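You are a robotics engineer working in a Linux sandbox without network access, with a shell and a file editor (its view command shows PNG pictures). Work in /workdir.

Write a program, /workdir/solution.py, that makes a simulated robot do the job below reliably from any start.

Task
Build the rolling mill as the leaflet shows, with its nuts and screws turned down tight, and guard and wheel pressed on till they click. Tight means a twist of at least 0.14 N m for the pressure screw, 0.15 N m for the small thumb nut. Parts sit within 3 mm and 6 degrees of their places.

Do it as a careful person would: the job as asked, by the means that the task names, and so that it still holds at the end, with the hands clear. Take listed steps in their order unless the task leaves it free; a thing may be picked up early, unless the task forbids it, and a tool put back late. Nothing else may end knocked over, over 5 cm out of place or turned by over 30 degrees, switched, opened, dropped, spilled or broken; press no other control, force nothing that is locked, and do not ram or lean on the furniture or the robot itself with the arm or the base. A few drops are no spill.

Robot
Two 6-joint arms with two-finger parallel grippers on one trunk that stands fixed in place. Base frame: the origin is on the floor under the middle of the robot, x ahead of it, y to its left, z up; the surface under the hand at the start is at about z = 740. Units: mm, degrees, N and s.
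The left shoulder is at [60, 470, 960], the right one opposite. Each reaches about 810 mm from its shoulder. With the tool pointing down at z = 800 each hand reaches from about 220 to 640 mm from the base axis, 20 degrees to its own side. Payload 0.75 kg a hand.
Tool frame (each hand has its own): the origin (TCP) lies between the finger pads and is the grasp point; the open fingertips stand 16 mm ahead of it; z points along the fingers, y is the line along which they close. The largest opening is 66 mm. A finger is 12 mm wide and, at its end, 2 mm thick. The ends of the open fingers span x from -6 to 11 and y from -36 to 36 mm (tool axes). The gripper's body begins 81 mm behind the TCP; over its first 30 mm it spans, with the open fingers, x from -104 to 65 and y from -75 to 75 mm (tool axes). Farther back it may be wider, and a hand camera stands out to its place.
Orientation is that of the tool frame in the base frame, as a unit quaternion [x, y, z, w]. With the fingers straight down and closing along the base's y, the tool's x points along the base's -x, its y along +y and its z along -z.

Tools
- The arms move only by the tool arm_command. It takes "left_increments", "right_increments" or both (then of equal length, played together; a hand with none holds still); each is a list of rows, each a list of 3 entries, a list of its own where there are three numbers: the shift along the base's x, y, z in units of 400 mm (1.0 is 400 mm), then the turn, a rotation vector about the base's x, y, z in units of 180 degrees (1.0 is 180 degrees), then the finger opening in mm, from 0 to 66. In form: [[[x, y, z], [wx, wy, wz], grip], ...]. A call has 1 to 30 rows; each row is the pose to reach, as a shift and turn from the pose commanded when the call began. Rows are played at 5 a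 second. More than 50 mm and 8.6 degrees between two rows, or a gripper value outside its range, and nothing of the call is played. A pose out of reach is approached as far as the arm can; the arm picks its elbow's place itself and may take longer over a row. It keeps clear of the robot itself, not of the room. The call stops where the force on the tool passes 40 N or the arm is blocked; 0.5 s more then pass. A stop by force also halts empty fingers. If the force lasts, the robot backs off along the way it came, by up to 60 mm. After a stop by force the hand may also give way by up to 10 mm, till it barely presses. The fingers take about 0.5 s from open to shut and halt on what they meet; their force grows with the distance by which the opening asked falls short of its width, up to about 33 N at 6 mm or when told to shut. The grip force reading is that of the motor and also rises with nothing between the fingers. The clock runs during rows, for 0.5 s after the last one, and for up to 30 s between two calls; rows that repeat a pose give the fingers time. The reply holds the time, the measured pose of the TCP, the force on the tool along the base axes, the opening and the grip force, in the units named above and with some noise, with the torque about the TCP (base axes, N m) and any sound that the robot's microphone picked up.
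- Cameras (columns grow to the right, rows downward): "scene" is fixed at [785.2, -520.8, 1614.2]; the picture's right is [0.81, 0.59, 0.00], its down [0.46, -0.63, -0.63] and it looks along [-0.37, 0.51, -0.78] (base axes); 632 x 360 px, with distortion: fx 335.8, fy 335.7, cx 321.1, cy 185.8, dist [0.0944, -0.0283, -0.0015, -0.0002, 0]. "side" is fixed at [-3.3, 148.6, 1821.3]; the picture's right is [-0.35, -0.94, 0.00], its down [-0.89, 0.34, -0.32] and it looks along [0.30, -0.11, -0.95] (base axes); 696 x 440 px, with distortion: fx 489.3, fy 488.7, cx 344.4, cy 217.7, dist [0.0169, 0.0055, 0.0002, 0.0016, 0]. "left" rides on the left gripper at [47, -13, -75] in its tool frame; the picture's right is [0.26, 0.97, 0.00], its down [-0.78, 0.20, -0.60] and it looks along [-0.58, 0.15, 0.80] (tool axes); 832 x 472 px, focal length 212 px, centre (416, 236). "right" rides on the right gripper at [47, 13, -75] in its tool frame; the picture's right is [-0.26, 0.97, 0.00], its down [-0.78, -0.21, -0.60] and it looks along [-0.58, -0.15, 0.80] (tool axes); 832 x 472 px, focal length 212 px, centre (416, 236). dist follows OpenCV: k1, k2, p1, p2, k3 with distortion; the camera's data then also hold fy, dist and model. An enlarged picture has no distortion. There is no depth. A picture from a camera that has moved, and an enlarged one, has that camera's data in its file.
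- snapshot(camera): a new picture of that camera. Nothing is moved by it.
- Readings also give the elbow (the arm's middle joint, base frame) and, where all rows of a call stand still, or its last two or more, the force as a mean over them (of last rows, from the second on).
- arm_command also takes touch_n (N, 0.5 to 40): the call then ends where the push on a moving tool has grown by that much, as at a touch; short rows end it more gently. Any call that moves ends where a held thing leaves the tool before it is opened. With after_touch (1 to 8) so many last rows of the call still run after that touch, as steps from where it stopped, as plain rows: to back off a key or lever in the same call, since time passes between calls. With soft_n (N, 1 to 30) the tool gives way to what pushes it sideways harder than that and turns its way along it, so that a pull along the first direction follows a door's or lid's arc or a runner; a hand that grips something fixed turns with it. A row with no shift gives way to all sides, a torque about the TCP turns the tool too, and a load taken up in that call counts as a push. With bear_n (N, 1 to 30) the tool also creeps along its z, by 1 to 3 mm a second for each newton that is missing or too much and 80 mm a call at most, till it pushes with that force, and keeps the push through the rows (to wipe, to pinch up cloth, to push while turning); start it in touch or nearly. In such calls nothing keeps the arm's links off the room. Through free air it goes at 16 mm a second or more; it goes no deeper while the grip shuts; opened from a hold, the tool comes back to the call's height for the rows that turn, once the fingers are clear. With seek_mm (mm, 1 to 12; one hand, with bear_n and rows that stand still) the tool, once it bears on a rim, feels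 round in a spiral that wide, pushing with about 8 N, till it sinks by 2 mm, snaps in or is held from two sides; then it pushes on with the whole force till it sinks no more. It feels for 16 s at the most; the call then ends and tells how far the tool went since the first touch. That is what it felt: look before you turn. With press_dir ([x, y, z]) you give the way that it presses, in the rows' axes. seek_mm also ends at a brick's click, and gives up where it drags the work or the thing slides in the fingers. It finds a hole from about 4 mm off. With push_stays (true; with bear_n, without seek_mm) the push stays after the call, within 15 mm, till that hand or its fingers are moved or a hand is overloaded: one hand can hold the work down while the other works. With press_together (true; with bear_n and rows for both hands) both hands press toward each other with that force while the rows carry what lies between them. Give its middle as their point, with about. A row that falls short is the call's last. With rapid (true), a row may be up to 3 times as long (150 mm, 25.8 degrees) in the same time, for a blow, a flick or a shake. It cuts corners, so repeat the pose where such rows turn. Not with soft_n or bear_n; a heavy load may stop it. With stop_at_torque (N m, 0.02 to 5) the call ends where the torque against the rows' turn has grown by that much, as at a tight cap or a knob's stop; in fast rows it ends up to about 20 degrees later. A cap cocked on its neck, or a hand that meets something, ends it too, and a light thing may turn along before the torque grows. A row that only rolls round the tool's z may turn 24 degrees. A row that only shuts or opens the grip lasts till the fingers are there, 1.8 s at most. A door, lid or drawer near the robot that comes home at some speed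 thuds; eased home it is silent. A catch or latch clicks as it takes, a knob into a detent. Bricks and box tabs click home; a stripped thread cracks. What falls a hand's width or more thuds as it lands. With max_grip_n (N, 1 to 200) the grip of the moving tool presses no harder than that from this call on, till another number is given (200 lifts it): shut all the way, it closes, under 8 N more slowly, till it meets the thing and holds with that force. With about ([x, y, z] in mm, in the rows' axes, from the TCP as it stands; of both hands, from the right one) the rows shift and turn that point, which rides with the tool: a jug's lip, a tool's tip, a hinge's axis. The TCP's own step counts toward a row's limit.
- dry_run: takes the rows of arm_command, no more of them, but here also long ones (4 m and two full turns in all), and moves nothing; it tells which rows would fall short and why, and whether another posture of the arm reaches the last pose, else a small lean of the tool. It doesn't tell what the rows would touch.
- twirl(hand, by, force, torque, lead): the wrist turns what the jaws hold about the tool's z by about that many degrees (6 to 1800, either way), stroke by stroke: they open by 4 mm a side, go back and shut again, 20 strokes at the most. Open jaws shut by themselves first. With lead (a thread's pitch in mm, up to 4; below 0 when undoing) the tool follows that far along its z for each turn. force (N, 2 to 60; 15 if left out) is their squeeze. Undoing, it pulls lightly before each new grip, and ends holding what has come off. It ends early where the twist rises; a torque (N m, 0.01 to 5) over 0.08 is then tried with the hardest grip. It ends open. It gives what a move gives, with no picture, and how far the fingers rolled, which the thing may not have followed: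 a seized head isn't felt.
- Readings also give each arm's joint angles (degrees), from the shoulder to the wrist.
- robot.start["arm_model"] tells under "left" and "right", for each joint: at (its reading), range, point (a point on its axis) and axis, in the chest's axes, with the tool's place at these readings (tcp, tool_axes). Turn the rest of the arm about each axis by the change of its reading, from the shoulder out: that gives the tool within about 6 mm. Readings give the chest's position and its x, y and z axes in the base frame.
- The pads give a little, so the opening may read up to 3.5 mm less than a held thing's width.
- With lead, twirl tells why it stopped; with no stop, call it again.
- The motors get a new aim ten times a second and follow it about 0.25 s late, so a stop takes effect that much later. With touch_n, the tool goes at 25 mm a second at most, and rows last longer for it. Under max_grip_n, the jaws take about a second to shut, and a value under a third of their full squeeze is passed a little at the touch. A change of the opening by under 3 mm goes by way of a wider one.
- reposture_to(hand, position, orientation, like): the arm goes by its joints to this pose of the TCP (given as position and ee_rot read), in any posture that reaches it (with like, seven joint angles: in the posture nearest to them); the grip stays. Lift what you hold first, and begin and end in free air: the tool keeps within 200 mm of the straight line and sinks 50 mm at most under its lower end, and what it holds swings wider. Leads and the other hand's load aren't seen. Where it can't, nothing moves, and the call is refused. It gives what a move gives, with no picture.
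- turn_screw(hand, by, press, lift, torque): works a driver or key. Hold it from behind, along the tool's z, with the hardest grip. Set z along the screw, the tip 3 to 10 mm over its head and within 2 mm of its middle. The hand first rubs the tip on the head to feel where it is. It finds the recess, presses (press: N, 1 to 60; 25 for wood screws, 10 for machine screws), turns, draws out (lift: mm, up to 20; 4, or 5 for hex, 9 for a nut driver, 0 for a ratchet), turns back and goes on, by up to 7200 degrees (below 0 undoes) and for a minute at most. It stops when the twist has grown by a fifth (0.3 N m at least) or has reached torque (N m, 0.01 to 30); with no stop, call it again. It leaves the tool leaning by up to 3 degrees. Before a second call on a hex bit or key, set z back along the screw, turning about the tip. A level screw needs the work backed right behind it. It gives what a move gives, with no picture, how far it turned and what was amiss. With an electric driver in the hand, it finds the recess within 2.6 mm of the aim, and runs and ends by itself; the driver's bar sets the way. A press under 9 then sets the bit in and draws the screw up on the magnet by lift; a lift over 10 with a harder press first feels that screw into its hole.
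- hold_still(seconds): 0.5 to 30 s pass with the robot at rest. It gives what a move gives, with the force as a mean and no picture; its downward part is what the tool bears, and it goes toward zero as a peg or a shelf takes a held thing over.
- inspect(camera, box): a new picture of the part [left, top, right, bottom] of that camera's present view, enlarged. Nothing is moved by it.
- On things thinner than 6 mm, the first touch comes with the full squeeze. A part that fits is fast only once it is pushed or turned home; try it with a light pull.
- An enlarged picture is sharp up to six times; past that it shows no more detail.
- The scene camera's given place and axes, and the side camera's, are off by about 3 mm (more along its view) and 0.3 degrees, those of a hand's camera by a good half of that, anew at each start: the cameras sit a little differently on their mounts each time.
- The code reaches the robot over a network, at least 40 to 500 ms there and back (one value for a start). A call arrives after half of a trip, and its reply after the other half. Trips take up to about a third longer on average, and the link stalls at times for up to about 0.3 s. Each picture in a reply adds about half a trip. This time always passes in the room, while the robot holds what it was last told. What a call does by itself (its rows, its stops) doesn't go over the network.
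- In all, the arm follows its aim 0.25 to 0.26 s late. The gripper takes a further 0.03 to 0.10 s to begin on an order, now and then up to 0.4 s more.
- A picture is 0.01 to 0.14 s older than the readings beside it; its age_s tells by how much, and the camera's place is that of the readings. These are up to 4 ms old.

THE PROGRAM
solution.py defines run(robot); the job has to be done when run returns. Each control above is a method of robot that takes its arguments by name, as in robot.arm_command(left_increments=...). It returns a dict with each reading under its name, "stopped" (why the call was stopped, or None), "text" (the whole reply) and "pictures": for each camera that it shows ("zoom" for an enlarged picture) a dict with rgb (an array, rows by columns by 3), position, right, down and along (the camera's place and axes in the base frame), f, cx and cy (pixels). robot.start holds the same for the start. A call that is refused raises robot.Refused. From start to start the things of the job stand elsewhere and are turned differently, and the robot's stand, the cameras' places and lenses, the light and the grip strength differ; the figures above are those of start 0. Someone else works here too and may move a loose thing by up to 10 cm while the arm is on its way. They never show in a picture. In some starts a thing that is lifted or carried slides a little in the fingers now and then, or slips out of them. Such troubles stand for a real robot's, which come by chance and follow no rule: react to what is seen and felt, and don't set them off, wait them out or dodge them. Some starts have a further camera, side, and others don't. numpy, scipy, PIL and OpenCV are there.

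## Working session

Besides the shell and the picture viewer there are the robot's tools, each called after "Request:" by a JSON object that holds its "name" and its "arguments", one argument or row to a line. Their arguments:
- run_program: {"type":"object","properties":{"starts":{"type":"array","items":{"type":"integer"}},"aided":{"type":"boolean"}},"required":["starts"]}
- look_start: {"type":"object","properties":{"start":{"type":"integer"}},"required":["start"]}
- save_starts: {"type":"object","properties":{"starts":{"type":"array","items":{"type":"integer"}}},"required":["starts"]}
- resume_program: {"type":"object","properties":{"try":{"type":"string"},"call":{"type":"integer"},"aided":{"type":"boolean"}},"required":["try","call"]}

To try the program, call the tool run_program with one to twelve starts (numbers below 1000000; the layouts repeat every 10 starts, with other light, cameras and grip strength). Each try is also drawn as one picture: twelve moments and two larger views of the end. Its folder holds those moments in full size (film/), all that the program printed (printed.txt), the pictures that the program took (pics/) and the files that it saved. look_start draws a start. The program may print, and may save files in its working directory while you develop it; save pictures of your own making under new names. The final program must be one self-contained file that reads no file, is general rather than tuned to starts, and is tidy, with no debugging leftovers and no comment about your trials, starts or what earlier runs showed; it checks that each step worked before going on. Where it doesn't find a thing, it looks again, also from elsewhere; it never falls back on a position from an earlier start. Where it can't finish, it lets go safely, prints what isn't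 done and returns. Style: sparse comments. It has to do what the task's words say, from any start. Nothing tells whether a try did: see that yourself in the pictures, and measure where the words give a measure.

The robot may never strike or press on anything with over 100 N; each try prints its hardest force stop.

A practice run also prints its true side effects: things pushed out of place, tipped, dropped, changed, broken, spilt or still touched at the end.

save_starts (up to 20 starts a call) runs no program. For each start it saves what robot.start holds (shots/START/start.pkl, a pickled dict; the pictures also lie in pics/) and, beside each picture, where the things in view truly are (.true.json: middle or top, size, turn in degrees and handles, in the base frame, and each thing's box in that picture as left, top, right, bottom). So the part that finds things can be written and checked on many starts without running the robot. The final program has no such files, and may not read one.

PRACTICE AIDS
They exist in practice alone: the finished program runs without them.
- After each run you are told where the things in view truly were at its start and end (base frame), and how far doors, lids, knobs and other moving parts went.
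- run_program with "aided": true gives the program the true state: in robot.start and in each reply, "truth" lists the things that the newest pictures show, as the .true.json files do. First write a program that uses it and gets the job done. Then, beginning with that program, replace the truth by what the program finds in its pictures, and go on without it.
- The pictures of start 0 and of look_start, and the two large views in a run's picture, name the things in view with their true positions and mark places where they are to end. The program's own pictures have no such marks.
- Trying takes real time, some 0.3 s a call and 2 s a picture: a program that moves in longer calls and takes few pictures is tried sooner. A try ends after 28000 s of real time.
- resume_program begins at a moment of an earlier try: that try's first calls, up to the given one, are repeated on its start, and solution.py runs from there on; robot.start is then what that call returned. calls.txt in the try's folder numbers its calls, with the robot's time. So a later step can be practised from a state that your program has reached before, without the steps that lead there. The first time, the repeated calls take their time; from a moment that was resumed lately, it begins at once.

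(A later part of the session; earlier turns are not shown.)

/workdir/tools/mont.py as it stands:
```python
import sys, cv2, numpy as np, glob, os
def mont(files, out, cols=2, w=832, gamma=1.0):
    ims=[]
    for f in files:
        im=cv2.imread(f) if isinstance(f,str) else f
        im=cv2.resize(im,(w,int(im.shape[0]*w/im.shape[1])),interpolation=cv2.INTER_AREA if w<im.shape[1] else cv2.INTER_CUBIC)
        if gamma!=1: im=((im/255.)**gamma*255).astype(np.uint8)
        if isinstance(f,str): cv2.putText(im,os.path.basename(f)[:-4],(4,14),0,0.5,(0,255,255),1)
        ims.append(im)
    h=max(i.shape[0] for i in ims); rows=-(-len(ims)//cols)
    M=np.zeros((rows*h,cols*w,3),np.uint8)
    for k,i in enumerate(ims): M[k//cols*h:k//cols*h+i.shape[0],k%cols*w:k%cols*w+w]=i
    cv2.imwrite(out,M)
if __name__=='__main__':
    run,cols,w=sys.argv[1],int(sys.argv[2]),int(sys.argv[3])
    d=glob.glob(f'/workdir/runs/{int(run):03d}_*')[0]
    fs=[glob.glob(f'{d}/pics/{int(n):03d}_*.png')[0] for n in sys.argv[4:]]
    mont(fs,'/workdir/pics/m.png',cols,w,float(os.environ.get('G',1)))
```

View /workdir/pics/m.png

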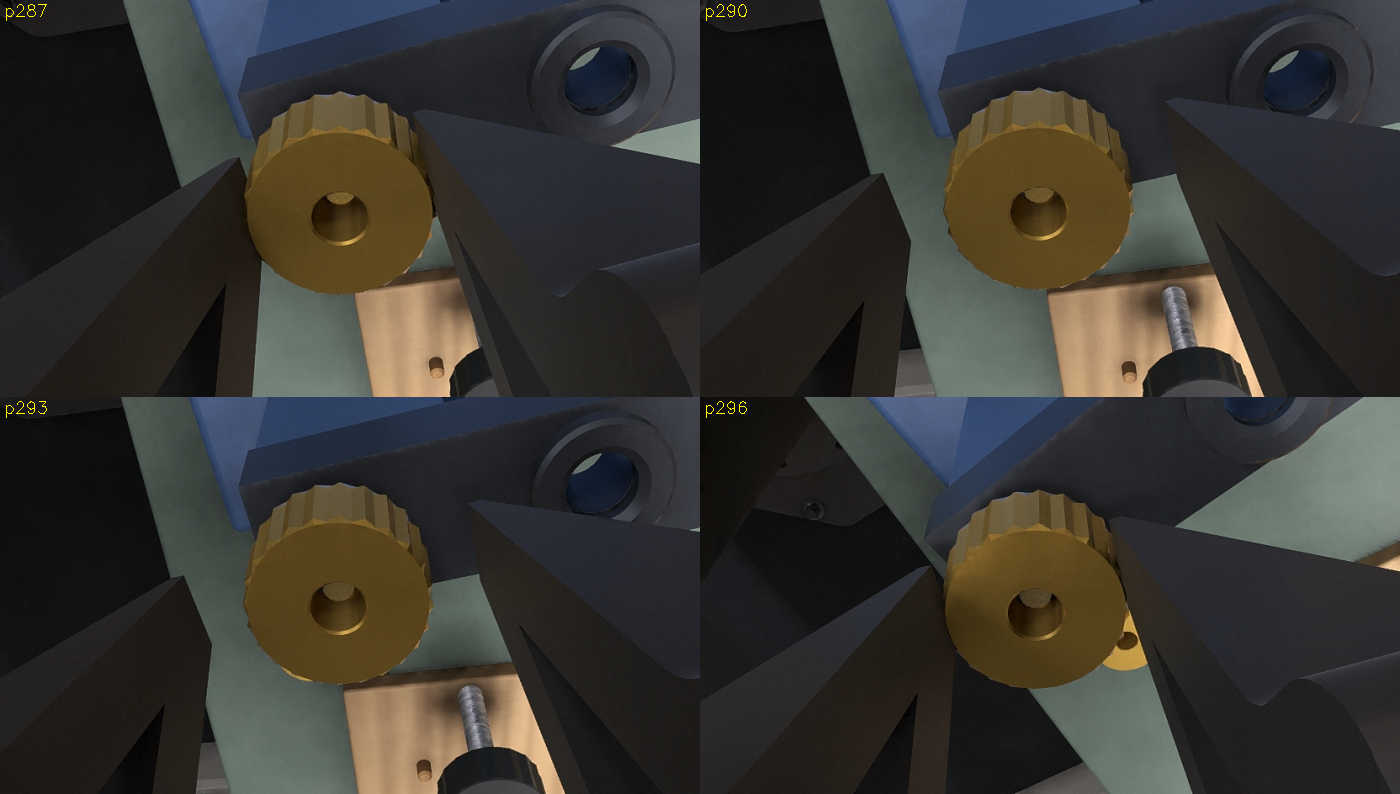

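```bash
cd /workdir && cat src/20_vision.py src/dev.py; cat tools/off.py tools/R
```

```text
# ---------------------------------------------------------------- pictures

class View:
    """One picture of a hand camera, or a scaled part of it."""

    def __init__(self, picture, arm):
        self.rgb, self.f = picture['rgb'], picture['f']
        self.centre = np.array([picture['cx'], picture['cy']]) - 0.5
        self.arm, self.fingers = arm, finger_shape(round(arm.gap))
        self.joints = arm.ik(camera_pose(picture) @ inv(arm.given_mount))
        self.tool, self.pose = arm.true_poses(self.joints)
        self.levels = {}

    def local(self, points):
        return (points - self.pose[:3, 3]) @ self.pose[:3, :3]

    def project(self, points):
        local = self.local(points)
        return self.centre + self.f * local[..., :2] / np.maximum(local[..., 2:], 5)

    def scale(self, point):
        """Pixels per mm at that point."""
        return self.f / max(self.local(point)[2], 5)

    def ground(self, pixels, z):
        flat = (np.asarray(pixels, float) - self.centre) / self.f
        rays = flat @ self.pose[:3, :2].T + self.pose[:3, 2]
        return self.pose[:3, 3] + rays * (z - self.pose[2, 3]) / np.minimum(rays[..., 2:], -1e-3)

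    def within(self, pixels, border=3):
        return ((pixels > border) & (pixels < np.array(self.rgb.shape[1::-1]) - border - 1)).all(-1)

    def sees(self, points, others=()):
        seen = self.within(self.project(points)) & (self.local(points)[:, 2] > 25)
        eye = self.pose[:3, 3]
        rays = unit(points - eye)
        for shape, T in [(self.fingers, self.tool), *others]:
            middle = apply(T, shape.centre) - eye
            near = seen & (norm(np.cross(rays, middle), axis=-1) < shape.radius)
            if near.any():
                seen[near] = ~shape.hides(apply(inv(T), points[near]), apply(inv(T), eye))
        return seen

    def edges(self, shape, T, others=()):
        """Visible edge points, their pixels and normals, and the share of edges not hidden."""
        points, along = shape.outline(apply(inv(T), self.pose[:3, 3]))
        points, along = apply(T, points), along @ T[:3, :3].T
        seen = self.sees(points, others)
        points, along = points[seen], along[seen]
        pixels = self.project(points)
        normals = unit(self.project(points + 0.1 * along) - pixels)[:, ::-1] * (1, -1)
        return points, pixels, normals, seen.mean() if len(seen) else 0.0

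    def silhouette(self, *things):
        canvas = np.zeros(self.rgb.shape[:2], 'u1')
        for shape, T in things:
            pixels = np.round(np.clip(self.project(apply(T, shape.corners)), -1e4, 1e4) * 8).astype('i4')
            for solid in np.split(pixels, np.cumsum([len(s) for s in shape.solids[:-1]])):
                cv2.fillConvexPoly(canvas, cv2.convexHull(solid), 1, shift=3)
        return canvas

    def uncovered(self, things=(), margin=0):
        """Where neither the fingers nor those things are in the picture."""
        return grown(self.silhouette((self.fingers, self.tool), *things), margin) == 0

    def aimed(self, point, scale, size):
        """A small view from the same place straight at the point, and a warp of pictures into it."""
        view = copy.copy(self)
        local = self.local(point)
        view.pose, view.f = self.pose @ swing(Z, local), scale * norm(local)
        view.centre, view.rgb = np.full(2, size // 2), np.zeros((size, size, 3), 'u1')
        rays = np.dstack([*(np.mgrid[:size, :size][::-1] - size // 2), np.full((size, size), view.f)])
        source = self.project(apply(view.pose, rays)).astype('f4')
        blur = 0.3 + 0.4 * self.scale(point) / scale
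        return view, lambda image: cv2.remap(cv2.GaussianBlur(image.astype('f4'), (0, 0), blur),
                                             source, None, cv2.INTER_LINEAR)

    def level(self, k):
        """The picture halved k times, and the contrast that its grain alone gives."""
        if k not in self.levels:
            if k:
                image = cv2.pyrDown(self.level(k - 1)[0])
            else:
                image = cv2.GaussianBlur(16 * np.sqrt(self.rgb.astype('f4') + 5), (0, 0), 0.8)
            grain = np.median(norm(image[::3, 2::3] - image[::3, :-2:3], axis=2))
            self.levels[k] = image, 1.5 * grain + 3
        return self.levels[k]

    def steps(self, pixels, normals, reach):
        """Offsets and weights of the strongest contrasts within reach along each normal."""
        k = int(np.clip(np.ceil(np.log2(reach / 10)), 0, 4))
        image, grain = self.level(k)
        count = max(3, int(np.ceil(reach / 2 ** k)))
        line = pixels[:, None] / 2 ** k + np.arange(-count - 2, count + 3)[:, None] * normals[:, None]
        profile = 0
        for aside in (-1.5, 0, 1.5):
            grid = (line + aside * (normals[:, None, ::-1] * (1, -1))).astype('f4')
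            profile = profile + cv2.remap(image, grid, None, cv2.INTER_LINEAR,
                                          borderMode=cv2.BORDER_REPLICATE) / 3
        contrast = norm(profile[:, 2:] - profile[:, :-2], axis=2)
        a, b, c = contrast[:, :-2], contrast[:, 1:-1], contrast[:, 2:]
        peaks = np.where((b > a) & (b >= c), b, 0)
        best = np.argsort(-peaks, 1)[:, :3]
        a, b, c, peaks = (np.take_along_axis(v, best, 1) for v in (a, b, c, peaks))
        offsets = best - count + np.clip(0.5 * (a - c) / (a - 2 * b + c - 1e-6), -0.5, 0.5)
        return offsets * 2 ** k, peaks ** 2 / (peaks ** 2 + grain ** 2)


def camera_pose(picture):
    T = shift(picture['position'])
    axes = np.transpose([picture['right'], picture['down'], picture['along']])
    T[:3, :3] = Rotation.from_matrix(axes).as_matrix()
    return T


ON_TABLE = np.diag([4, 4, 0, 0, 0, 0.1])


class Fit:
    """A pose drawn to the edges in some views; the prior is a weight matrix on the step from it."""

    def __init__(self, shape, start, views, reach=3.0, others=(), prior=None):
        self.pose, self.score, self.seen = start, 0.0, 0.0
        self.weight = np.zeros((6, 6))
        prior = np.zeros((6, 6)) if prior is None else prior
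        damping = np.diag([(shape.radius / 57) ** 2] * 3 + [1] * 3) * 0.02
        for reach in [*np.geomspace(max(reach, 1.0), 1.0, 2 + int(np.log2(max(reach, 1)))), 0.8]:
            rows = [self.measure(shape, view, reach, others) for view in views]
            rows = [row for row in rows if row]
            if not rows:
                self.score = 0.0
                return
            slopes, offsets, strength, finest, seen = (np.concatenate(v) for v in zip(*rows))
            step, home = np.zeros(6), step_between(self.pose, start, shape.centre)
            for width in np.geomspace(reach / 2, reach / 5, 6):
                width = np.maximum(width, finest)[:, None]
                errors = (offsets - (slopes @ step)[:, None]) / width
                weights = strength * np.exp(-errors ** 2 / 2)
                weights /= (weights.sum(1, keepdims=True) + 0.2) * 12 * width ** 2
                self.weight = slopes.T @ (slopes * weights.sum(1, keepdims=True))
                step = np.linalg.solve(self.weight + prior + damping,
                                       slopes.T @ (weights * offsets).sum(1) + prior @ home)
            self.pose = nudged(self.pose, step, shape.centre)
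        self.score = (strength * np.exp(-errors ** 2 / 6)).max(1).mean()
        self.seen = seen.mean()

    def measure(self, shape, view, reach, others):
        points, pixels, normals, seen = view.edges(shape, self.pose, others)
        if len(points) < 15:
            return None
        middle = apply(self.pose, shape.centre)
        scale, local = view.scale(middle), view.local(points)
        offsets, strength = view.steps(pixels, normals, reach * scale)
        depth = local[:, 2:]
        push = np.c_[normals, -(normals * local[:, :2] / depth).sum(1)] @ view.pose[:3, :3].T
        slopes = np.c_[np.radians(np.cross(points - middle, push)), push]
        return slopes, offsets * depth / view.f, strength, np.full(len(points), 0.7 / scale), [seen]


def search(shape, view, mask, blob, attitudes, others=(), keep=3, floor=TABLE):
    """Fits of a shape to a blob of a mask, from those attitudes that cover and match it best."""
    seed = view.ground(np.argwhere(blob).mean(0)[::-1], floor + shape.centre[2])
    small, warp = view.aimed(seed, 28 / shape.radius, 130)
    votes = warp(view.uncovered(others) * (2.0 * mask - 1))
    slants, nudges = slant_maps(warp(view.level(0)[0])), np.mgrid[-3:4, -3:4].reshape(2, -1).T

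    def slid(T, pixels):
        middle = apply(T, shape.centre)
        return shift(small.ground(small.project(middle) + pixels, middle[2]) - middle) @ T

    def cover(T):
        stamp = small.silhouette((shape, T))
        x, y, w, h = cv2.boundingRect(stamp)
        if not w * h:
            return 0.0, T
        covers = cv2.matchTemplate(votes, stamp[y:y + h, x:x + w].astype('f4'), cv2.TM_CCORR)
        _, best, _, at = cv2.minMaxLoc(covers)
        return best, slid(T, np.subtract(at, (x, y)))

    def match(covered, T):
        _, pixels, normals, _ = small.edges(shape, T, others)
        if len(pixels) < 15:
            return 0.0, T
        at = np.clip(np.round(pixels).astype(int) + nudges[:, None], 0, 129)
        slant = np.round(np.arctan2(normals[:, 1], normals[:, 0]) * 8 / np.pi).astype(int) % 8
        matches = slants[slant, at[..., 1], at[..., 0]].mean(1)
        return matches.max() * covered, slid(T, nudges[matches.argmax()])

    def ranked(entries):
        return [T for _, T in sorted(entries, key=lambda entry: -entry[0])]

    poses = [resting(shape, attitude, seed, floor) for attitude in attitudes]
    poses = ranked(cover(slid(T, small.centre - small.project(apply(T, shape.centre)))) for T in poses)
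    poses = ranked(match(*cover(T)) for T in poses[:14 * keep])
    return [Fit(shape, T, [view], shape.radius / 9, others) for T in poses[:keep]]


def resting(shape, attitude, spot, floor=TABLE):
    about = attitude @ shift(-shape.centre)
    return shift(spot[0], spot[1], floor - apply(about, shape.corners)[:, 2].min()) @ about


def slant_maps(image):
    """For eight edge slants, how much each pixel lies on such an edge."""
    gx, gy = cv2.Sobel(image, -1, 1, 0) / 4, cv2.Sobel(image, -1, 0, 1) / 4
    maps = []
    for a in np.arange(8) * np.pi / 8:
        across = norm(gx * np.cos(a) + gy * np.sin(a), axis=2)
        contrast = np.maximum(across - norm(gy * np.cos(a) - gx * np.sin(a), axis=2), 0)
        maps.append(cv2.GaussianBlur((contrast / (contrast + 12)).astype('f4'), (0, 0), 0.7))
    return np.array(maps)


def blobs(mask, least):
    count, labels, stats, _ = cv2.connectedComponentsWithStats(mask.astype('u1'))
    order = sorted(range(1, count), key=lambda k: -stats[k, cv2.CC_STAT_AREA])
    return [labels == k for k in order if stats[k, cv2.CC_STAT_AREA] >= least]



# Log red over green and log green over blue, taken from the table's.
HUES = {'table': [(0, 0), (-0.03, 0.02)],
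        'wood': [(0.3, 0.18), (0.34, 0.26), (0.39, 0.38), (0.45, 0.5), (0.2, 0.12), (0.22, 0.04)],
        'copper': [(0.47, 0.32), (0.56, 0.38), (0.66, 0.5), (0.8, 0.72)],
        'brass': [(0.11, 0.3), (0.22, 0.45), (0.33, 0.62), (0.45, 0.85), (0.4, 1.3)],
        'red': [(0.6, 0.08), (0.8, 0.15), (1.2, 0.3)],
        'grey': [(0.08, -0.15), (0.12, -0.09)],
        'blue': [(-0.08, -0.3), (-0.25, -0.6)]}


def hue_table():
    cells = np.dstack(np.mgrid[-128:128, -128:128]) / 80
    return np.argmin([norm(cells[:, :, None] - hues, axis=3).min(2) for hues in HUES.values()], 0)


HUE_TABLE = hue_table()


def hues(view, blur):
    red, green, blue = np.moveaxis(np.log(cv2.GaussianBlur(view.rgb.astype('f4'), (0, 0), blur) + 6), -1, 0)
    return np.dstack([red - green, green - blue])


def colours(view):
    """A mask for each of the colours of HUES."""
    cells = (hues(view, 0.7 + view.f / 1500) - view.arm.table_hue) * 80 + 128.5
    labels = HUE_TABLE[tuple(np.moveaxis(np.clip(cells, 0, 255).astype(int), -1, 0))]
    masks = {name: (labels == k).astype('u1') for k, name in enumerate(HUES)}
    light = cv2.GaussianBlur(view.rgb[..., 1], (0, 0), 1)
    usual = np.median(np.append(light[labels < 2], 100))
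    masks['dark'] = masks['grey'] & (light < 0.85 * usual)
    return masks


def grown(mask, pixels):
    """Dilated by so many pixels, or eroded for a number below 0."""
    disc = cv2.getStructuringElement(cv2.MORPH_ELLIPSE, (2 * int(abs(pixels) + 0.5) + 1,) * 2)
    return (cv2.dilate if pixels > 0 else cv2.erode)(mask.astype('u1'), disc)
import pickle, time
np.set_printoptions(linewidth=200, suppress=True, precision=2)
_LOG, TRACE, _F = [], [], []
def log(*a):
    if not _LOG: _LOG.append(open('log.txt', 'w'))
    print(*[f'{x:.2f}' if isinstance(x, (float, np.floating)) else re.sub(r'\s+', ' ', str(x)) for x in a], file=_LOG[0], flush=True)
def trace(arm, what, n):
    TRACE.append((arm.name, arm.reply['clock'], n, arm.q.copy(), arm.aim.copy(), arm.want.copy(), arm.slack.copy(), arm.force, arm.gap))
    if 'out of reach' in arm.reply['text']: log('SHORT', arm.name, arm.reply['clock'], arm.reply['text'].split('out of reach')[1][:200])
    for line in arm.reply['text'].split('\n'):
        if re.search('^heard', line, re.I): log('SOUND', arm.reply['clock'], line[:200])
    if arm.reply['stopped']: log('STOP', arm.name, arm.reply['clock'], arm.reply['stopped'], arm.force)
def keep(name, thing):
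    pickle.dump(thing, open(name + '.pkl', 'wb'))

_SHOWN = [0]
def show(view, things, others=()):
    im = ((view.rgb[:, :, ::-1] / 255.) ** .75 * 255).astype('u1').copy()
    for (sh, T), colour in zip(things, ((0, 255, 0), (255, 0, 255), (0, 255, 255)) * 9):
        for x, y in view.edges(sh, T, [o for o in others if o[1] is not T])[1]: cv2.circle(im, (int(x * 16), int(y * 16)), 13, colour, -1, cv2.LINE_AA, 4)
    _SHOWN[0] += 1; cv2.imwrite(f'o{_SHOWN[0]:03d}.jpg', im, [1, 88]); log(f'    [o{_SHOWN[0]:03d}]')

def save_state(f, name):
    sc = f.scene
    keep(name, dict(arms=[{k: v for k, v in a.__dict__.items() if k not in ('robot', 'reply')} for a in sc.arms], frames=sc.frames, sightings=sc.sightings,
                    parts=[(KINDS.index(p.kind), p.pose, p.quality, p.seat, p.spread) for p in sc.parts], boards=[(BOARDS.index(s), T) for s, T in sc.boards],
                    ncalls=getattr(f.robot, 'ncalls', 0), backdrop=sc.backdrop, inland=sc.inland, busy=sc.busy and sc.arms.index(sc.busy), decoys=sc.decoys))
    log('SAVED', name, 'clock', max(a.reply['clock'] for a in sc.arms), 'call', getattr(f.robot, 'ncalls', None))
def load_state(robot, path):
    import types
    s = pickle.load(open(path, 'rb')); real = robot.start; robot.ncalls = s.get('ncalls', 0)
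    f = Fitter(types.SimpleNamespace(start=pickle.load(open('/workdir/shots/0/start.pkl', 'rb')))); sc = f.scene; f.robot = sc.robot = robot
    for a, d in zip(sc.arms, s['arms']):
        a.__dict__.update(d); a.robot = robot
        if real and 'clock' in real: a.reply = real
    sc.frames, sc.sightings, sc.backdrop, sc.inland = s['frames'], s['sightings'], s['backdrop'], s['inland']
    sc.boards = [(BOARDS[k], T) for k, T in s['boards']]; sc.busy = None if s['busy'] is None else sc.arms[s['busy']]
    sc.decoys = s.get('decoys', [])
    for k, T, q, seat, spread in s['parts']:
        p = Part(KINDS[k], T, q, types.SimpleNamespace(pose=shift(400, 0, 1050))); p.seat, p.spread = seat, spread; p.quality = 2 if seat is not None else q; sc.parts.append(p)
    return f
class Counting:
    """counts the calls, so that a saved state names the call to resume from"""
    def __init__(self, robot): self._r, self.ncalls, self.start, self.Refused = robot, 0, robot.start, robot.Refused
    def __getattr__(self, name):
        def call(**k):
            self.ncalls += 1
            return getattr(self._r, name)(**k)
        return call
def guarded(fn):
    import traceback
    try: fn()
    except Exception:
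        log('EXC', ' | '.join(l.strip() for l in traceback.format_exc().splitlines()[-7:] if '^^' not in l and '~~' not in l)); print(traceback.format_exc()[-200:])
    keep('trace', TRACE)
    for f in _F: save_state(f, 'end')
"""offline access to a run's pictures with its calibration"""
import os,sys,pickle,glob,json,types
os.chdir('/workdir/tools')
from S import *
import S
from mont import mont
S.log=lambda *a:None
def rundirs(run): return sorted(glob.glob(f'/workdir/runs/{int(run):03d}_start*'),key=lambda d:int(d.split('start')[-1]))
def picture(f):
    p=json.load(open(f[:-4]+'.json')); p['rgb']=cv2.imread(f)[:,:,::-1].copy(); return p
def arms_of(d):
    c=pickle.load(open(d+'/cal.pkl','rb')); rb=types.SimpleNamespace(start=pickle.load(open('/workdir/shots/0/start.pkl','rb')))
    sc=Scene(rb)
    for a,e,m in zip(sc.arms,c['errors'],c['mount']): a.errors=e; a.given_mount=m; a.gap=66
    sc.frames=[c['frame']]
    if '/015_' in d:
        sc.sightings=[(s[0],0,*s[2:]) for s in c['sight']]; sc.adjust(); sc.adjust()
    return sc,c
def overlay(view,things,gamma=.8,others=(),k=1):
    im=((view.rgb[:,:,::-1]/255.)**gamma*255).astype('u1').copy(); im=cv2.resize(im,None,fx=k,fy=k,interpolation=cv2.INTER_CUBIC)
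    for sh,T in things:
        for x,y in (view.edges(sh,T,[o for o in others if o[1] is not T])[1]+.5)*k-.5: cv2.circle(im,(int(x*16),int(y*16)),13,(0,255,0),-1,cv2.LINE_AA,4)
    return im
def truth(n):
    o={}
    for f in glob.glob(f'/workdir/shots/{n%10}/pics/*.true.json'):
        j=json.load(open(f)); j=j['things'] if isinstance(j,dict) and 'things' in j else j
        for t in j: o[(t['name'],tuple(t['centre']))]=t
    return list(o.values())
def view_of(run,n,arm):
    return View(picture(glob.glob(f'{rundirs(run)[0]}/pics/{n:03d}_*.png')[0]),arm)
def tri(*obs):
    A=np.zeros((3,3)); b=np.zeros(3)
    for v,uv in obs:
        d=unit(v.ground(uv,0)-v.pose[:3,3]); M=np.eye(3)-np.outer(d,d); A+=M; b+=M@v.pose[:3,3]
    return np.linalg.solve(A,b)
def scene_of(n):
    sc,c=arms_of(rundirs(15)[n]); s=pickle.load(open(f'/workdir/tools/scene{n}.pkl','rb'))
    v=types.SimpleNamespace(pose=shift(400,0,1050))
    sc.parts=[Part(KINDS[k],T,q,v) for k,T,q in s['parts']]; sc.boards=[(BOARDS[k],T) for k,T in s['boards']]; sc.backdrop,sc.inland=s['backdrop'],s['inland']; sc.missing(); return sc
def state_of(path):
    rb=types.SimpleNamespace(start=None); return load_state(rb,path)
def surveyed(n): return state_of(f'/workdir/runs/020_start{20+n}/surveyed.pkl')
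def tmap(sc,but=(),marks=()):
    h=sc.terrain(but).maps[0]-TABLE; im=cv2.applyColorMap((np.clip(h/260,0,1)**.5*255).astype('u1'),cv2.COLORMAP_TURBO)
    im[(sc.inland.repeat(4,0).repeat(4,1)<=0)]//=2
    for p in marks: cv2.circle(im,(int(p[1]-CORNER[1]),int(p[0]-CORNER[0])),2,(255,255,255),-1)
    return im[::-1,::-1][100:,100:1500]
#!/bin/bash
# R STATEPATH 'python statements using f, sc' : builds a resume program
cat > /workdir/mains/r.py <<EOT


def run(robot):
    f=load_state(Counting(robot),'/workdir/runs/$1.pkl'); sc=f.scene
    def go():
$(echo "$2" | sed 's/^/        /')
    guarded(go)
EOT
cd /workdir; python3 build.py mains/r.py; python3 -c "
import pickle; print('resume call',pickle.load(open('/workdir/runs/$1.pkl','rb'))['ncalls'])"
```

```bash
cd /workdir && cat src/40_scene.py src/42_survey.py
```

```text
# ---------------------------------------------------------------- the scene

FRAME_SPOTS = (480, 30), (400, 30), (580, 30), (480, 180), (480, -120)


class Scene:
    """Where things are, and how the arms truly stand."""

    def __init__(self, robot):
        self.robot = robot
        self.arms = [Arm(robot, 'left'), Arm(robot, 'right')]
        self.frames, self.sightings = [], []
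        self.parts, self.boards, self.overviews = [], [], []
        self.traces, self.decoys = [], []
        far = (CELLS[..., 0] > 660) & (abs(CELLS[..., 1] - 75) < 325)
        self.backdrop = (TABLE + np.where(far, 260, 145 * (CELLS[..., 0] > 200))).astype('f4')
        self.inland = None
        self.busy = None

    @property
    def frame(self):
        return self.frames[-1]

    def things(self, but=(), boards=True):
        things = [(FRAME, self.frame)] if self.frames and FRAME not in but else []
        return things + self.boards * boards + [
            (part.kind.shape, part.pose if part.seat is None else self.frame @ part.seat)
            for part in self.parts if part not in but]

    def terrain(self, but=()):
        return Terrain(self.backdrop, self.things(but))

    def travel(self, arm, T, load=(), terrain=None, opening=None, rest=1):
        """Rises, crosses at the lowest height that is clear, and comes down to T."""
        terrain = terrain or self.terrain()
        if self.busy is not arm:
            self.park(self.busy)
            self.busy = arm
        points = np.r_[hand_points(max(arm.gap, opening or 0)), np.reshape(load, (-1, 3))]
        for z in np.arange(min(arm.goal[2, 3], T[2, 3]), TABLE + 360, 12):
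            A, B = arm.raised(arm.goal, z), arm.raised(T, z)
            across = np.linspace(arm.joints(A), arm.joints(B), 30) + arm.errors[:6]
            if terrain.room(arm.fk(across), points, 14).min() > 16:
                break
        path = [arm.straight(arm.goal, A, 25), arm.sweep(A, B), arm.straight(B, T, 25)]
        arm.grip, arm.trim = arm.grip if opening is None else opening, np.zeros(6)
        if not arm.play(np.concatenate(path), rest):
            raise Trouble(f'the {arm.name} arm met something on its way')
        if rest > 2:
            arm.settle()

    def park(self, arm):
        if arm:
            self.busy = arm
            self.travel(arm, shift(250, -500 * arm.sign, TABLE + 250) @ DOWN, rest=0)
            self.busy = None

    def look(self, arm, point, distance, wrist=None, unlike=()):
        """Brings the point into view: with the least motion, the wrist as given, or unlike some earlier rays."""
        terrain, poses = self.terrain(), arm.viewpoints(point, distance)
        joints = arm.joints(poses)
        cost = arm.strain(poses) + norm(joints - arm.want, axis=1) / 30
        if wrist is not None:
            cost += norm(joints[:, (3, 5)] - wrist, axis=1) / 8
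        for ray in unlike:
            cost += np.maximum(35 - angle(poses[:, :3, 2], ray), 0) / 3
        for k in np.argsort(cost)[:300]:
            if cost[k] < np.inf and terrain.room(poses[k], hand_points(OPEN), 14) > 20:
                self.travel(arm, poses[k], terrain=terrain, opening=OPEN, rest=3)
                return True
        return False

    def note(self, view, fit):
        """Adds a sighting of the frame and fits the arms' errors and the frame's place to all."""
        to_camera = np.kron(np.eye(2), view.pose[:3, :3].T)
        spread = np.linalg.inv(to_camera @ fit.weight @ to_camera.T + 1e-4 * np.eye(6))
        weight = np.linalg.cholesky(np.linalg.inv(spread + np.diag([0.05] * 3 + [0.2] * 3) ** 2)).T
        self.sightings.append((self.arms.index(view.arm), len(self.frames) - 1, view.joints,
                               inv(view.pose) @ fit.pose, weight))
        self.adjust()
        log('note', view.arm.name, fit.score, fit.seen, 'miss', self.miss, 'err', view.arm.errors, 'frame', self.frame[:2, 3], heading(self.frame))  # DEV

    def adjust(self):
        which, stand, joints, seen, weights = map(np.array, zip(*self.sightings))
        likely = np.tile([1.5, 0.4, 0.6, 3, 1.5, 2.5] + [0.2] * 3 + [1.5] * 3, 2)

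        def frames(x):
            return shift(np.c_[x[24::3], x[25::3], np.full(len(self.frames), TABLE)]) @ turn(Z, x[26::3])

        def misses(x):
            cameras = np.zeros((len(which), 4, 4))
            for k, arm in enumerate(self.arms):
                cameras[which == k] = arm.true_poses(joints[which == k], x[12 * k:12 * k + 12])[1]
            steps = step_between(inv(cameras) @ frames(x)[stand], seen, FRAME.centre)
            weighed = (weights @ steps[..., None])[..., 0]
            weighed /= np.sqrt(1 + (weighed ** 2).mean(1, keepdims=True) / 4) ** 0.75
            return np.r_[weighed.ravel(), x[:24] / likely, (x - start)[24:] / 1000]

        start = np.concatenate([arm.errors for arm in self.arms]
                               + [(T[0, 3], T[1, 3], heading(T)) for T in self.frames])
        x = least_squares(misses, start, max_nfev=12).x
        self.arms[0].errors, self.arms[1].errors, self.frames = x[:12], x[12:24], list(frames(x))
        self.miss = misses(x)[:6 * len(which)].reshape(-1, 6).std(1).round(1)[-12:]  # DEV

    def find_frame(self, arm, spots, moved=True):
        """Looks for the frame round each spot in turn, knowing nothing of how it stands."""
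        for spot in spots:
            if not self.look(arm, np.r_[spot, TABLE + 50], 380):
                continue
            view = arm.snapshot()
            for blob in blobs(blue(view), 900)[:2]:
                middle = view.ground(np.argwhere(blob).mean(0)[::-1], TABLE + 35)
                if not 250 < middle[0] < 750 or abs(middle[1]) > 350 or not self.look(arm, middle, 370):
                    continue
                view = arm.zoom(arm.pixels(middle + grid(100, 100, (-35, 100), 300)))
                mask = blue(view)
                fits = [fit for blob in blobs(mask, 3000)[:1] for fit in
                        search(FRAME, view, mask, blob, turn(Z, np.arange(0, 360, 5)), keep=3)]
                fits += [Fit(FRAME, fit.pose @ turn(Z, 180), [view], 8) for fit in fits]
                log('find', [round(float(f.score), 2) for f in fits])  # DEV
                best = max(fits, key=lambda fit: fit.score, default=None)
                if best and best.score > 0.4:
                    if moved:
                        self.frames.append(best.pose)
                    self.note(view, best)
                    return
                break
        raise Trouble('the frame was not found')

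    def refind_frame(self, arm, guesses):
        """Finds the frame after it has been moved, from where the hand is if it can."""
        view, others = arm.snapshot(), self.things(but=[FRAME], boards=False)
        fit = max((Fit(FRAME, levelled(T), [view], 10, others, ON_TABLE) for T in guesses), key=lambda f: f.score)
        log('  refind', fit.score, fit.seen, step_between(guesses[0], fit.pose), fit.pose[:2, 3], heading(fit.pose))  # DEV
        if fit.score < 0.6:
            return self.find_frame(arm, [guesses[0][:2, 3], *FRAME_SPOTS])
        self.frames.append(fit.pose)
        self.note(view, fit)

    def calibrate(self, arm):
        for distance, wrist in ((300, (-40, 80)), (220, (35, 130)), (280, (40, -20)),
                                (200, (-30, -90)), (330, (0, -130))):
            if self.look(arm, apply(self.frame, (0, 0, 55)), distance, wrist):
                view = arm.close_up(FRAME, self.frame, 10)
                fit = Fit(FRAME, self.frame, [view], 8)
                if fit.score > 0.35:
                    self.note(view, fit)

    def spot(self, view, within=520):
        """Identifies whatever has a part's colour in a whole view and is not yet accounted for."""
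        ground = view.ground(np.dstack(np.mgrid[:472, :832][::-1]), TABLE + 10)
        near = (ground[..., 0] > 200) & (norm(ground - view.pose[:3, 3], axis=2) < within)
        masks = colours(view)
        for colour in ('red', 'grey', 'dark', 'brass', 'copper'):
            kinds = [SCREW, YOKE] if colour == 'dark' else [k for k in KINDS if k.colour == colour]
            tried = np.zeros(near.shape, bool)
            for _ in range(12):
                open_to = near & ~tried & view.uncovered(self.sure_things(), 3)
                blob = next((b for b in blobs(masks[colour] & open_to, 12) if part_sized(view, b, masks)), None)
                if blob is None:
                    break
                pixels, place = np.argwhere(blob)[:, ::-1], ground[blob].mean(0)
                tried |= blob
                if not self.missing() and any(norm(place - at) < 25 for shade, at in self.decoys if shade == colour):
                    continue
                slack = 14 * view.scale(place)
                zoom = view.arm.zoom(np.r_[pixels - slack, pixels + slack])
                part = self.identify(zoom, colour, carried_over(grown(blob, 1), view, zoom), kinds)
                log('  spot', colour, place, part and (part.kind.name, part.quality, part.middle))  # DEV
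                if part:
                    tried = tried & ~blob | (view.silhouette(part.thing) > 0)
                    self.enter(part)
                else:
                    self.decoys.append((colour, place))

    def sure_things(self):
        return self.things(but=[part for part in self.parts if part.quality < 0.58], boards=False)

    def identify(self, view, colour, region, kinds):
        others, mask = self.sure_things(), colours(view)[colour]
        blob = (mask > 0) & region & view.uncovered(others)
        part = recognise(view, mask, blob, kinds, others) if blob.sum() > 50 else None
        if part is None or view.silhouette(part.thing)[blob].mean() < 0.1:
            return None
        if part.kind in (LONG, SHORT):
            part.kind = roller_kind(view.arm.close_up(LONG.shape, part.pose), part.pose)
        return part if part.kind else None

    def enter(self, part):
        """Adds a sighting to the parts, as a new one or as a second view of a known one."""
        rivals = [other for other in self.parts if other.seat is None and other.same_as(part)]
        if not rivals:
            part.ground()
        best = max(rivals + [part], key=lambda p: p.quality + p.examined)
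        for other in rivals + [part]:
            if other is not best and other.kind is best.kind and not best.examined:
                best.correct(other.middle - best.middle, other.spread)
        self.parts = [other for other in self.parts if other not in rivals] + [best]

    def missing(self):
        """The kinds of which some parts are not found."""
        return [kind for kind in KINDS
                if sum(p.kind is kind and p.quality > 0.47 for p in self.parts) < kind.count]

    def weed(self):
        """Keeps the likeliest parts of each kind."""
        self.parts = [part for kind in KINDS for part in
                      sorted((p for p in self.parts if p.kind is kind), key=lambda p: -p.quality)[:kind.count]]

    def lose(self, part):
        log('lost', part.kind.name, part.middle)  # DEV
        self.parts.remove(part)
        self.traces.append(part.middle)

    def overview(self, arm, x, y, pitch, yaw=0):
        T = shift(x, -y * arm.sign, TABLE + 255) @ turn(Z, yaw * arm.sign) @ turn(Y, -pitch) @ DOWN
        if arm.strain(T) == np.inf:
            return
        self.travel(arm, T, opening=OPEN, rest=2)
        view = arm.snapshot()
        if arm.table_hue is None:
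            arm.table_hue = table_hue(view)
        self.overviews.append(view)
        self.spot(view)

    def survey(self):
        for arm in self.arms[::-1]:
            for x, pitch in ((400, 0), (255, 0), (490, 14), (500, 32)):
                self.overview(arm, x, 270, pitch)
        self.chart()
        self.seek()
        self.chart()

    def seek(self, kinds=KINDS):
        """Looks from more and more places until the parts of those kinds are accounted for."""
        places = [(400, 270, 0), (255, 270, 0), (470, 270, 14), (480, 270, 32), (330, 90, 5, 40),
                  (440, 110, 25, 40), (270, 470, 0), (440, 470, 8), (540, 450, 25), (250, 90, 0, 40),
                  (380, 300, 10, 60), (380, 300, 10, -60)]
        for place, arm in itertools.product(places[4:] + places[:4], self.arms):
            if not set(kinds) & set(self.missing()):
                return
            self.overview(arm, *place)

    def track(self):
        """Looks, from several sides, round the places where parts have gone astray."""
        while self.traces:
            point, unlike = np.r_[self.traces.pop()[:2], TABLE + 15], []
            arms = sorted(self.arms, key=lambda arm: norm(point - arm.shoulder) - 150 * (arm is self.busy))
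            for arm, distance in zip(np.repeat(arms, (3, 2)), (260, 230, 300, 260, 230)):
                if self.missing() and self.look(arm, point, distance, unlike=unlike):
                    view = arm.snapshot()
                    unlike.append(point - view.pose[:3, 3])
                    self.update(view, 480)

    def chart(self):
        """Works out the boards' places, the table's extent, and what else stands on it."""
        self.weed()
        masks = [colours(view) for view in self.overviews]
        wood = charted(self.overviews, [m['wood'] for m in masks], TABLE + 8) > 0.3
        outlines = [cv2.minAreaRect(CELLS[blob].astype('f4')) for blob in blobs(grown(grown(wood, -2), 2), 1200)[:3]]
        poses = [shift(*centre, TABLE) @ turn(Z, slant + k * 90) for centre, _, slant in outlines for k in range(4)]
        self.boards = []
        for shape, kind, holder in zip(BOARDS, (LONG, WHEEL), ((35, 5, 33), (90, -92, 56))):
            for part in [part for part in self.parts if part.kind is kind][:bool(poses)]:
                T = min(poses, key=lambda T: norm(apply(T, holder) - part.middle))
                views = sorted(self.overviews, key=lambda v: -v.edges(shape, T)[3] * v.scale(T[:3, 3]))
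                fit = Fit(shape, T, views[:1], 14, self.things(boards=False), prior=ON_TABLE)
                log('board', fit.score, fit.seen, step_between(T, fit.pose), fit.pose[:3, 3], heading(fit.pose))  # DEV
                self.boards.append((shape, levelled(fit.pose)))
        bare = [grown(grown(m['table'], -1), 1) | ~view.uncovered(self.things(), 3)
                for view, m in zip(self.overviews, masks)]
        clear = blobs(grown(grown(charted(self.overviews, bare, TABLE) > 0.45, -2), 2), 1)[0]
        top = np.zeros(clear.shape, 'u1')
        footprint(top, CELLS[clear], 1, CELL)
        self.inland = CELL * cv2.distanceTransform(grown(top, 1), cv2.DIST_L2, 5)
        unknown = grown(grown((top.cumsum(0) > 3) & ~clear, -7), 7)
        rise = np.zeros(unknown.shape, 'f4')
        for k in range(1, len(rise)):
            rise[k] = unknown[k] * np.clip(rise[k - 1] + 1.8 * CELL, 15, 260)
        self.backdrop = TABLE + rise

    def floor(self, points):
        """The height of the table, or of a board, under each point."""
        heights = np.full(len(points), TABLE)
        for shape, T in self.boards:
            heights[(abs(apply(inv(T), points)[:, :2]) < shape.solids[0].max(0)[:2]).all(1)] += 8.6
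        return heights

    def bedded(self, part):
        """A part's pose without the few mm by which it seems to float or to sink into its floor."""
        corners = apply(part.pose, part.kind.shape.corners)
        gap = (corners[:, 2] - self.floor(corners)).min()
        return shift(0, 0, -gap if abs(gap) < 6 else 0) @ part.pose

    def examine(self, arm, part, reach=12, least=0.33):
        """Measures a loose part anew from where the hand is; False if it is not there."""
        kind, others = part.kind, self.things(but=[part], boards=False)
        view = arm.close_up(kind.shape, part.pose, reach)
        mask, outline = colours(view)[kind.colour], view.silhouette(part.thing)
        blob = (grown(outline, reach * view.scale(part.middle) / 3) & mask & view.uncovered(others)) > 0
        if blob.sum() < 50:
            return False
        lowest = apply(part.pose, kind.shape.corners)[:, 2].min()
        fits = search(kind.shape, view, mask, blob, [placed(part.pose, 0)], others, 1, lowest)
        fits.append(Fit(kind.shape, part.pose, [view], reach / 2, others))
        fit = max(fits, key=lambda fit: likeness(kind, fit, view, mask, others))
        seen = Part(kind, fit.pose, likeness(kind, fit, view, mask, others), view)
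        if seen.quality < 0.58:
            again = recognise(view, mask, blob, [kind], others)
            seen = again if again and again.quality > 1.1 * seen.quality else seen
        log('  examine', kind.name, seen.quality, np.array(getattr(fit, 'info', 0)), step_between(part.pose, seen.pose, kind.shape.centre))  # DEV
        show(view, [seen.thing], others)  # DEV
        if seen.quality < least:
            return False
        part.pose, part.spread, part.quality, part.examined = seen.pose, seen.spread, max(seen.quality, 0.6), True
        return True

    def update(self, view, within):
        """Takes in what has gone from the nearer part of a whole view, and what has come into it."""
        masks = colours(view)
        for part in [p for p in self.parts if p.seat is None and norm(p.middle - view.pose[:3, 3]) < within]:
            corners = apply(part.pose, part.kind.shape.corners)
            if view.sees(corners, self.things(but=[part], boards=False)).mean() > 0.9:
                body = view.silhouette(part.thing)
                if masks[part.kind.colour][grown(body, 7 * view.scale(part.middle)) > 0].sum() < 0.12 * body.sum():
                    self.lose(part)
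        self.spot(view, within)

    def review(self, arm, target):
        """Measures anew what stands close to a part that is about to be grasped."""
        for part in [p for p in self.parts if p is not target and p.seat is None]:
            corners = apply(part.pose, part.kind.shape.corners)
            close = target.kind.shape.distance(apply(inv(target.pose), corners)).min() < 30
            if close and arm.sees(corners).mean() > 0.7:
                self.examine(arm, part, least=0.5)
        self.update(arm.snapshot(), 260)

    def sight_frame(self, arm, focus, load=(), reach=6):
        """The frame's pose as this hand's camera has it, with most weight on the given points of it."""
        others = self.things(but=[FRAME], boards=False) + list(load)
        views = [arm.snapshot(), arm.zoom(arm.pixels(apply(self.frame, focus)))]
        fit = Fit(FRAME, self.frame, views[:1], reach, others, ON_TABLE)
        fit = Fit(FRAME, fit.pose, views, 1.5, others, ON_TABLE)
        log('  frame', fit.score, fit.seen, step_between(self.frame, fit.pose, np.mean(focus, 0)))  # DEV
        [show(view, [(FRAME, fit.pose)] + list(load), others) for view in views]  # DEV
        return fit


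def levelled(T):
    return shift(*T[:2, 3], TABLE) @ turn(Z, heading(T))


def table_hue(view):
    ground = view.ground(np.dstack(np.mgrid[:472, :832][::-1]), TABLE)
    shades = hues(view, 1)[view.uncovered(margin=4) & (abs(ground[..., :2] - (480, 0)) < (140, 560)).all(2)]
    return np.median(shades[(shades[:, 0] < 0.03) & (shades[:, 1] > -0.12)], 0)


def blue(view):
    red, green, blue = np.moveaxis(np.log(cv2.GaussianBlur(view.rgb, (0, 0), 1.0) + 6.0), -1, 0)
    return ((blue - red > 0.3) & (blue - green > 0.12)).astype('f4')
```

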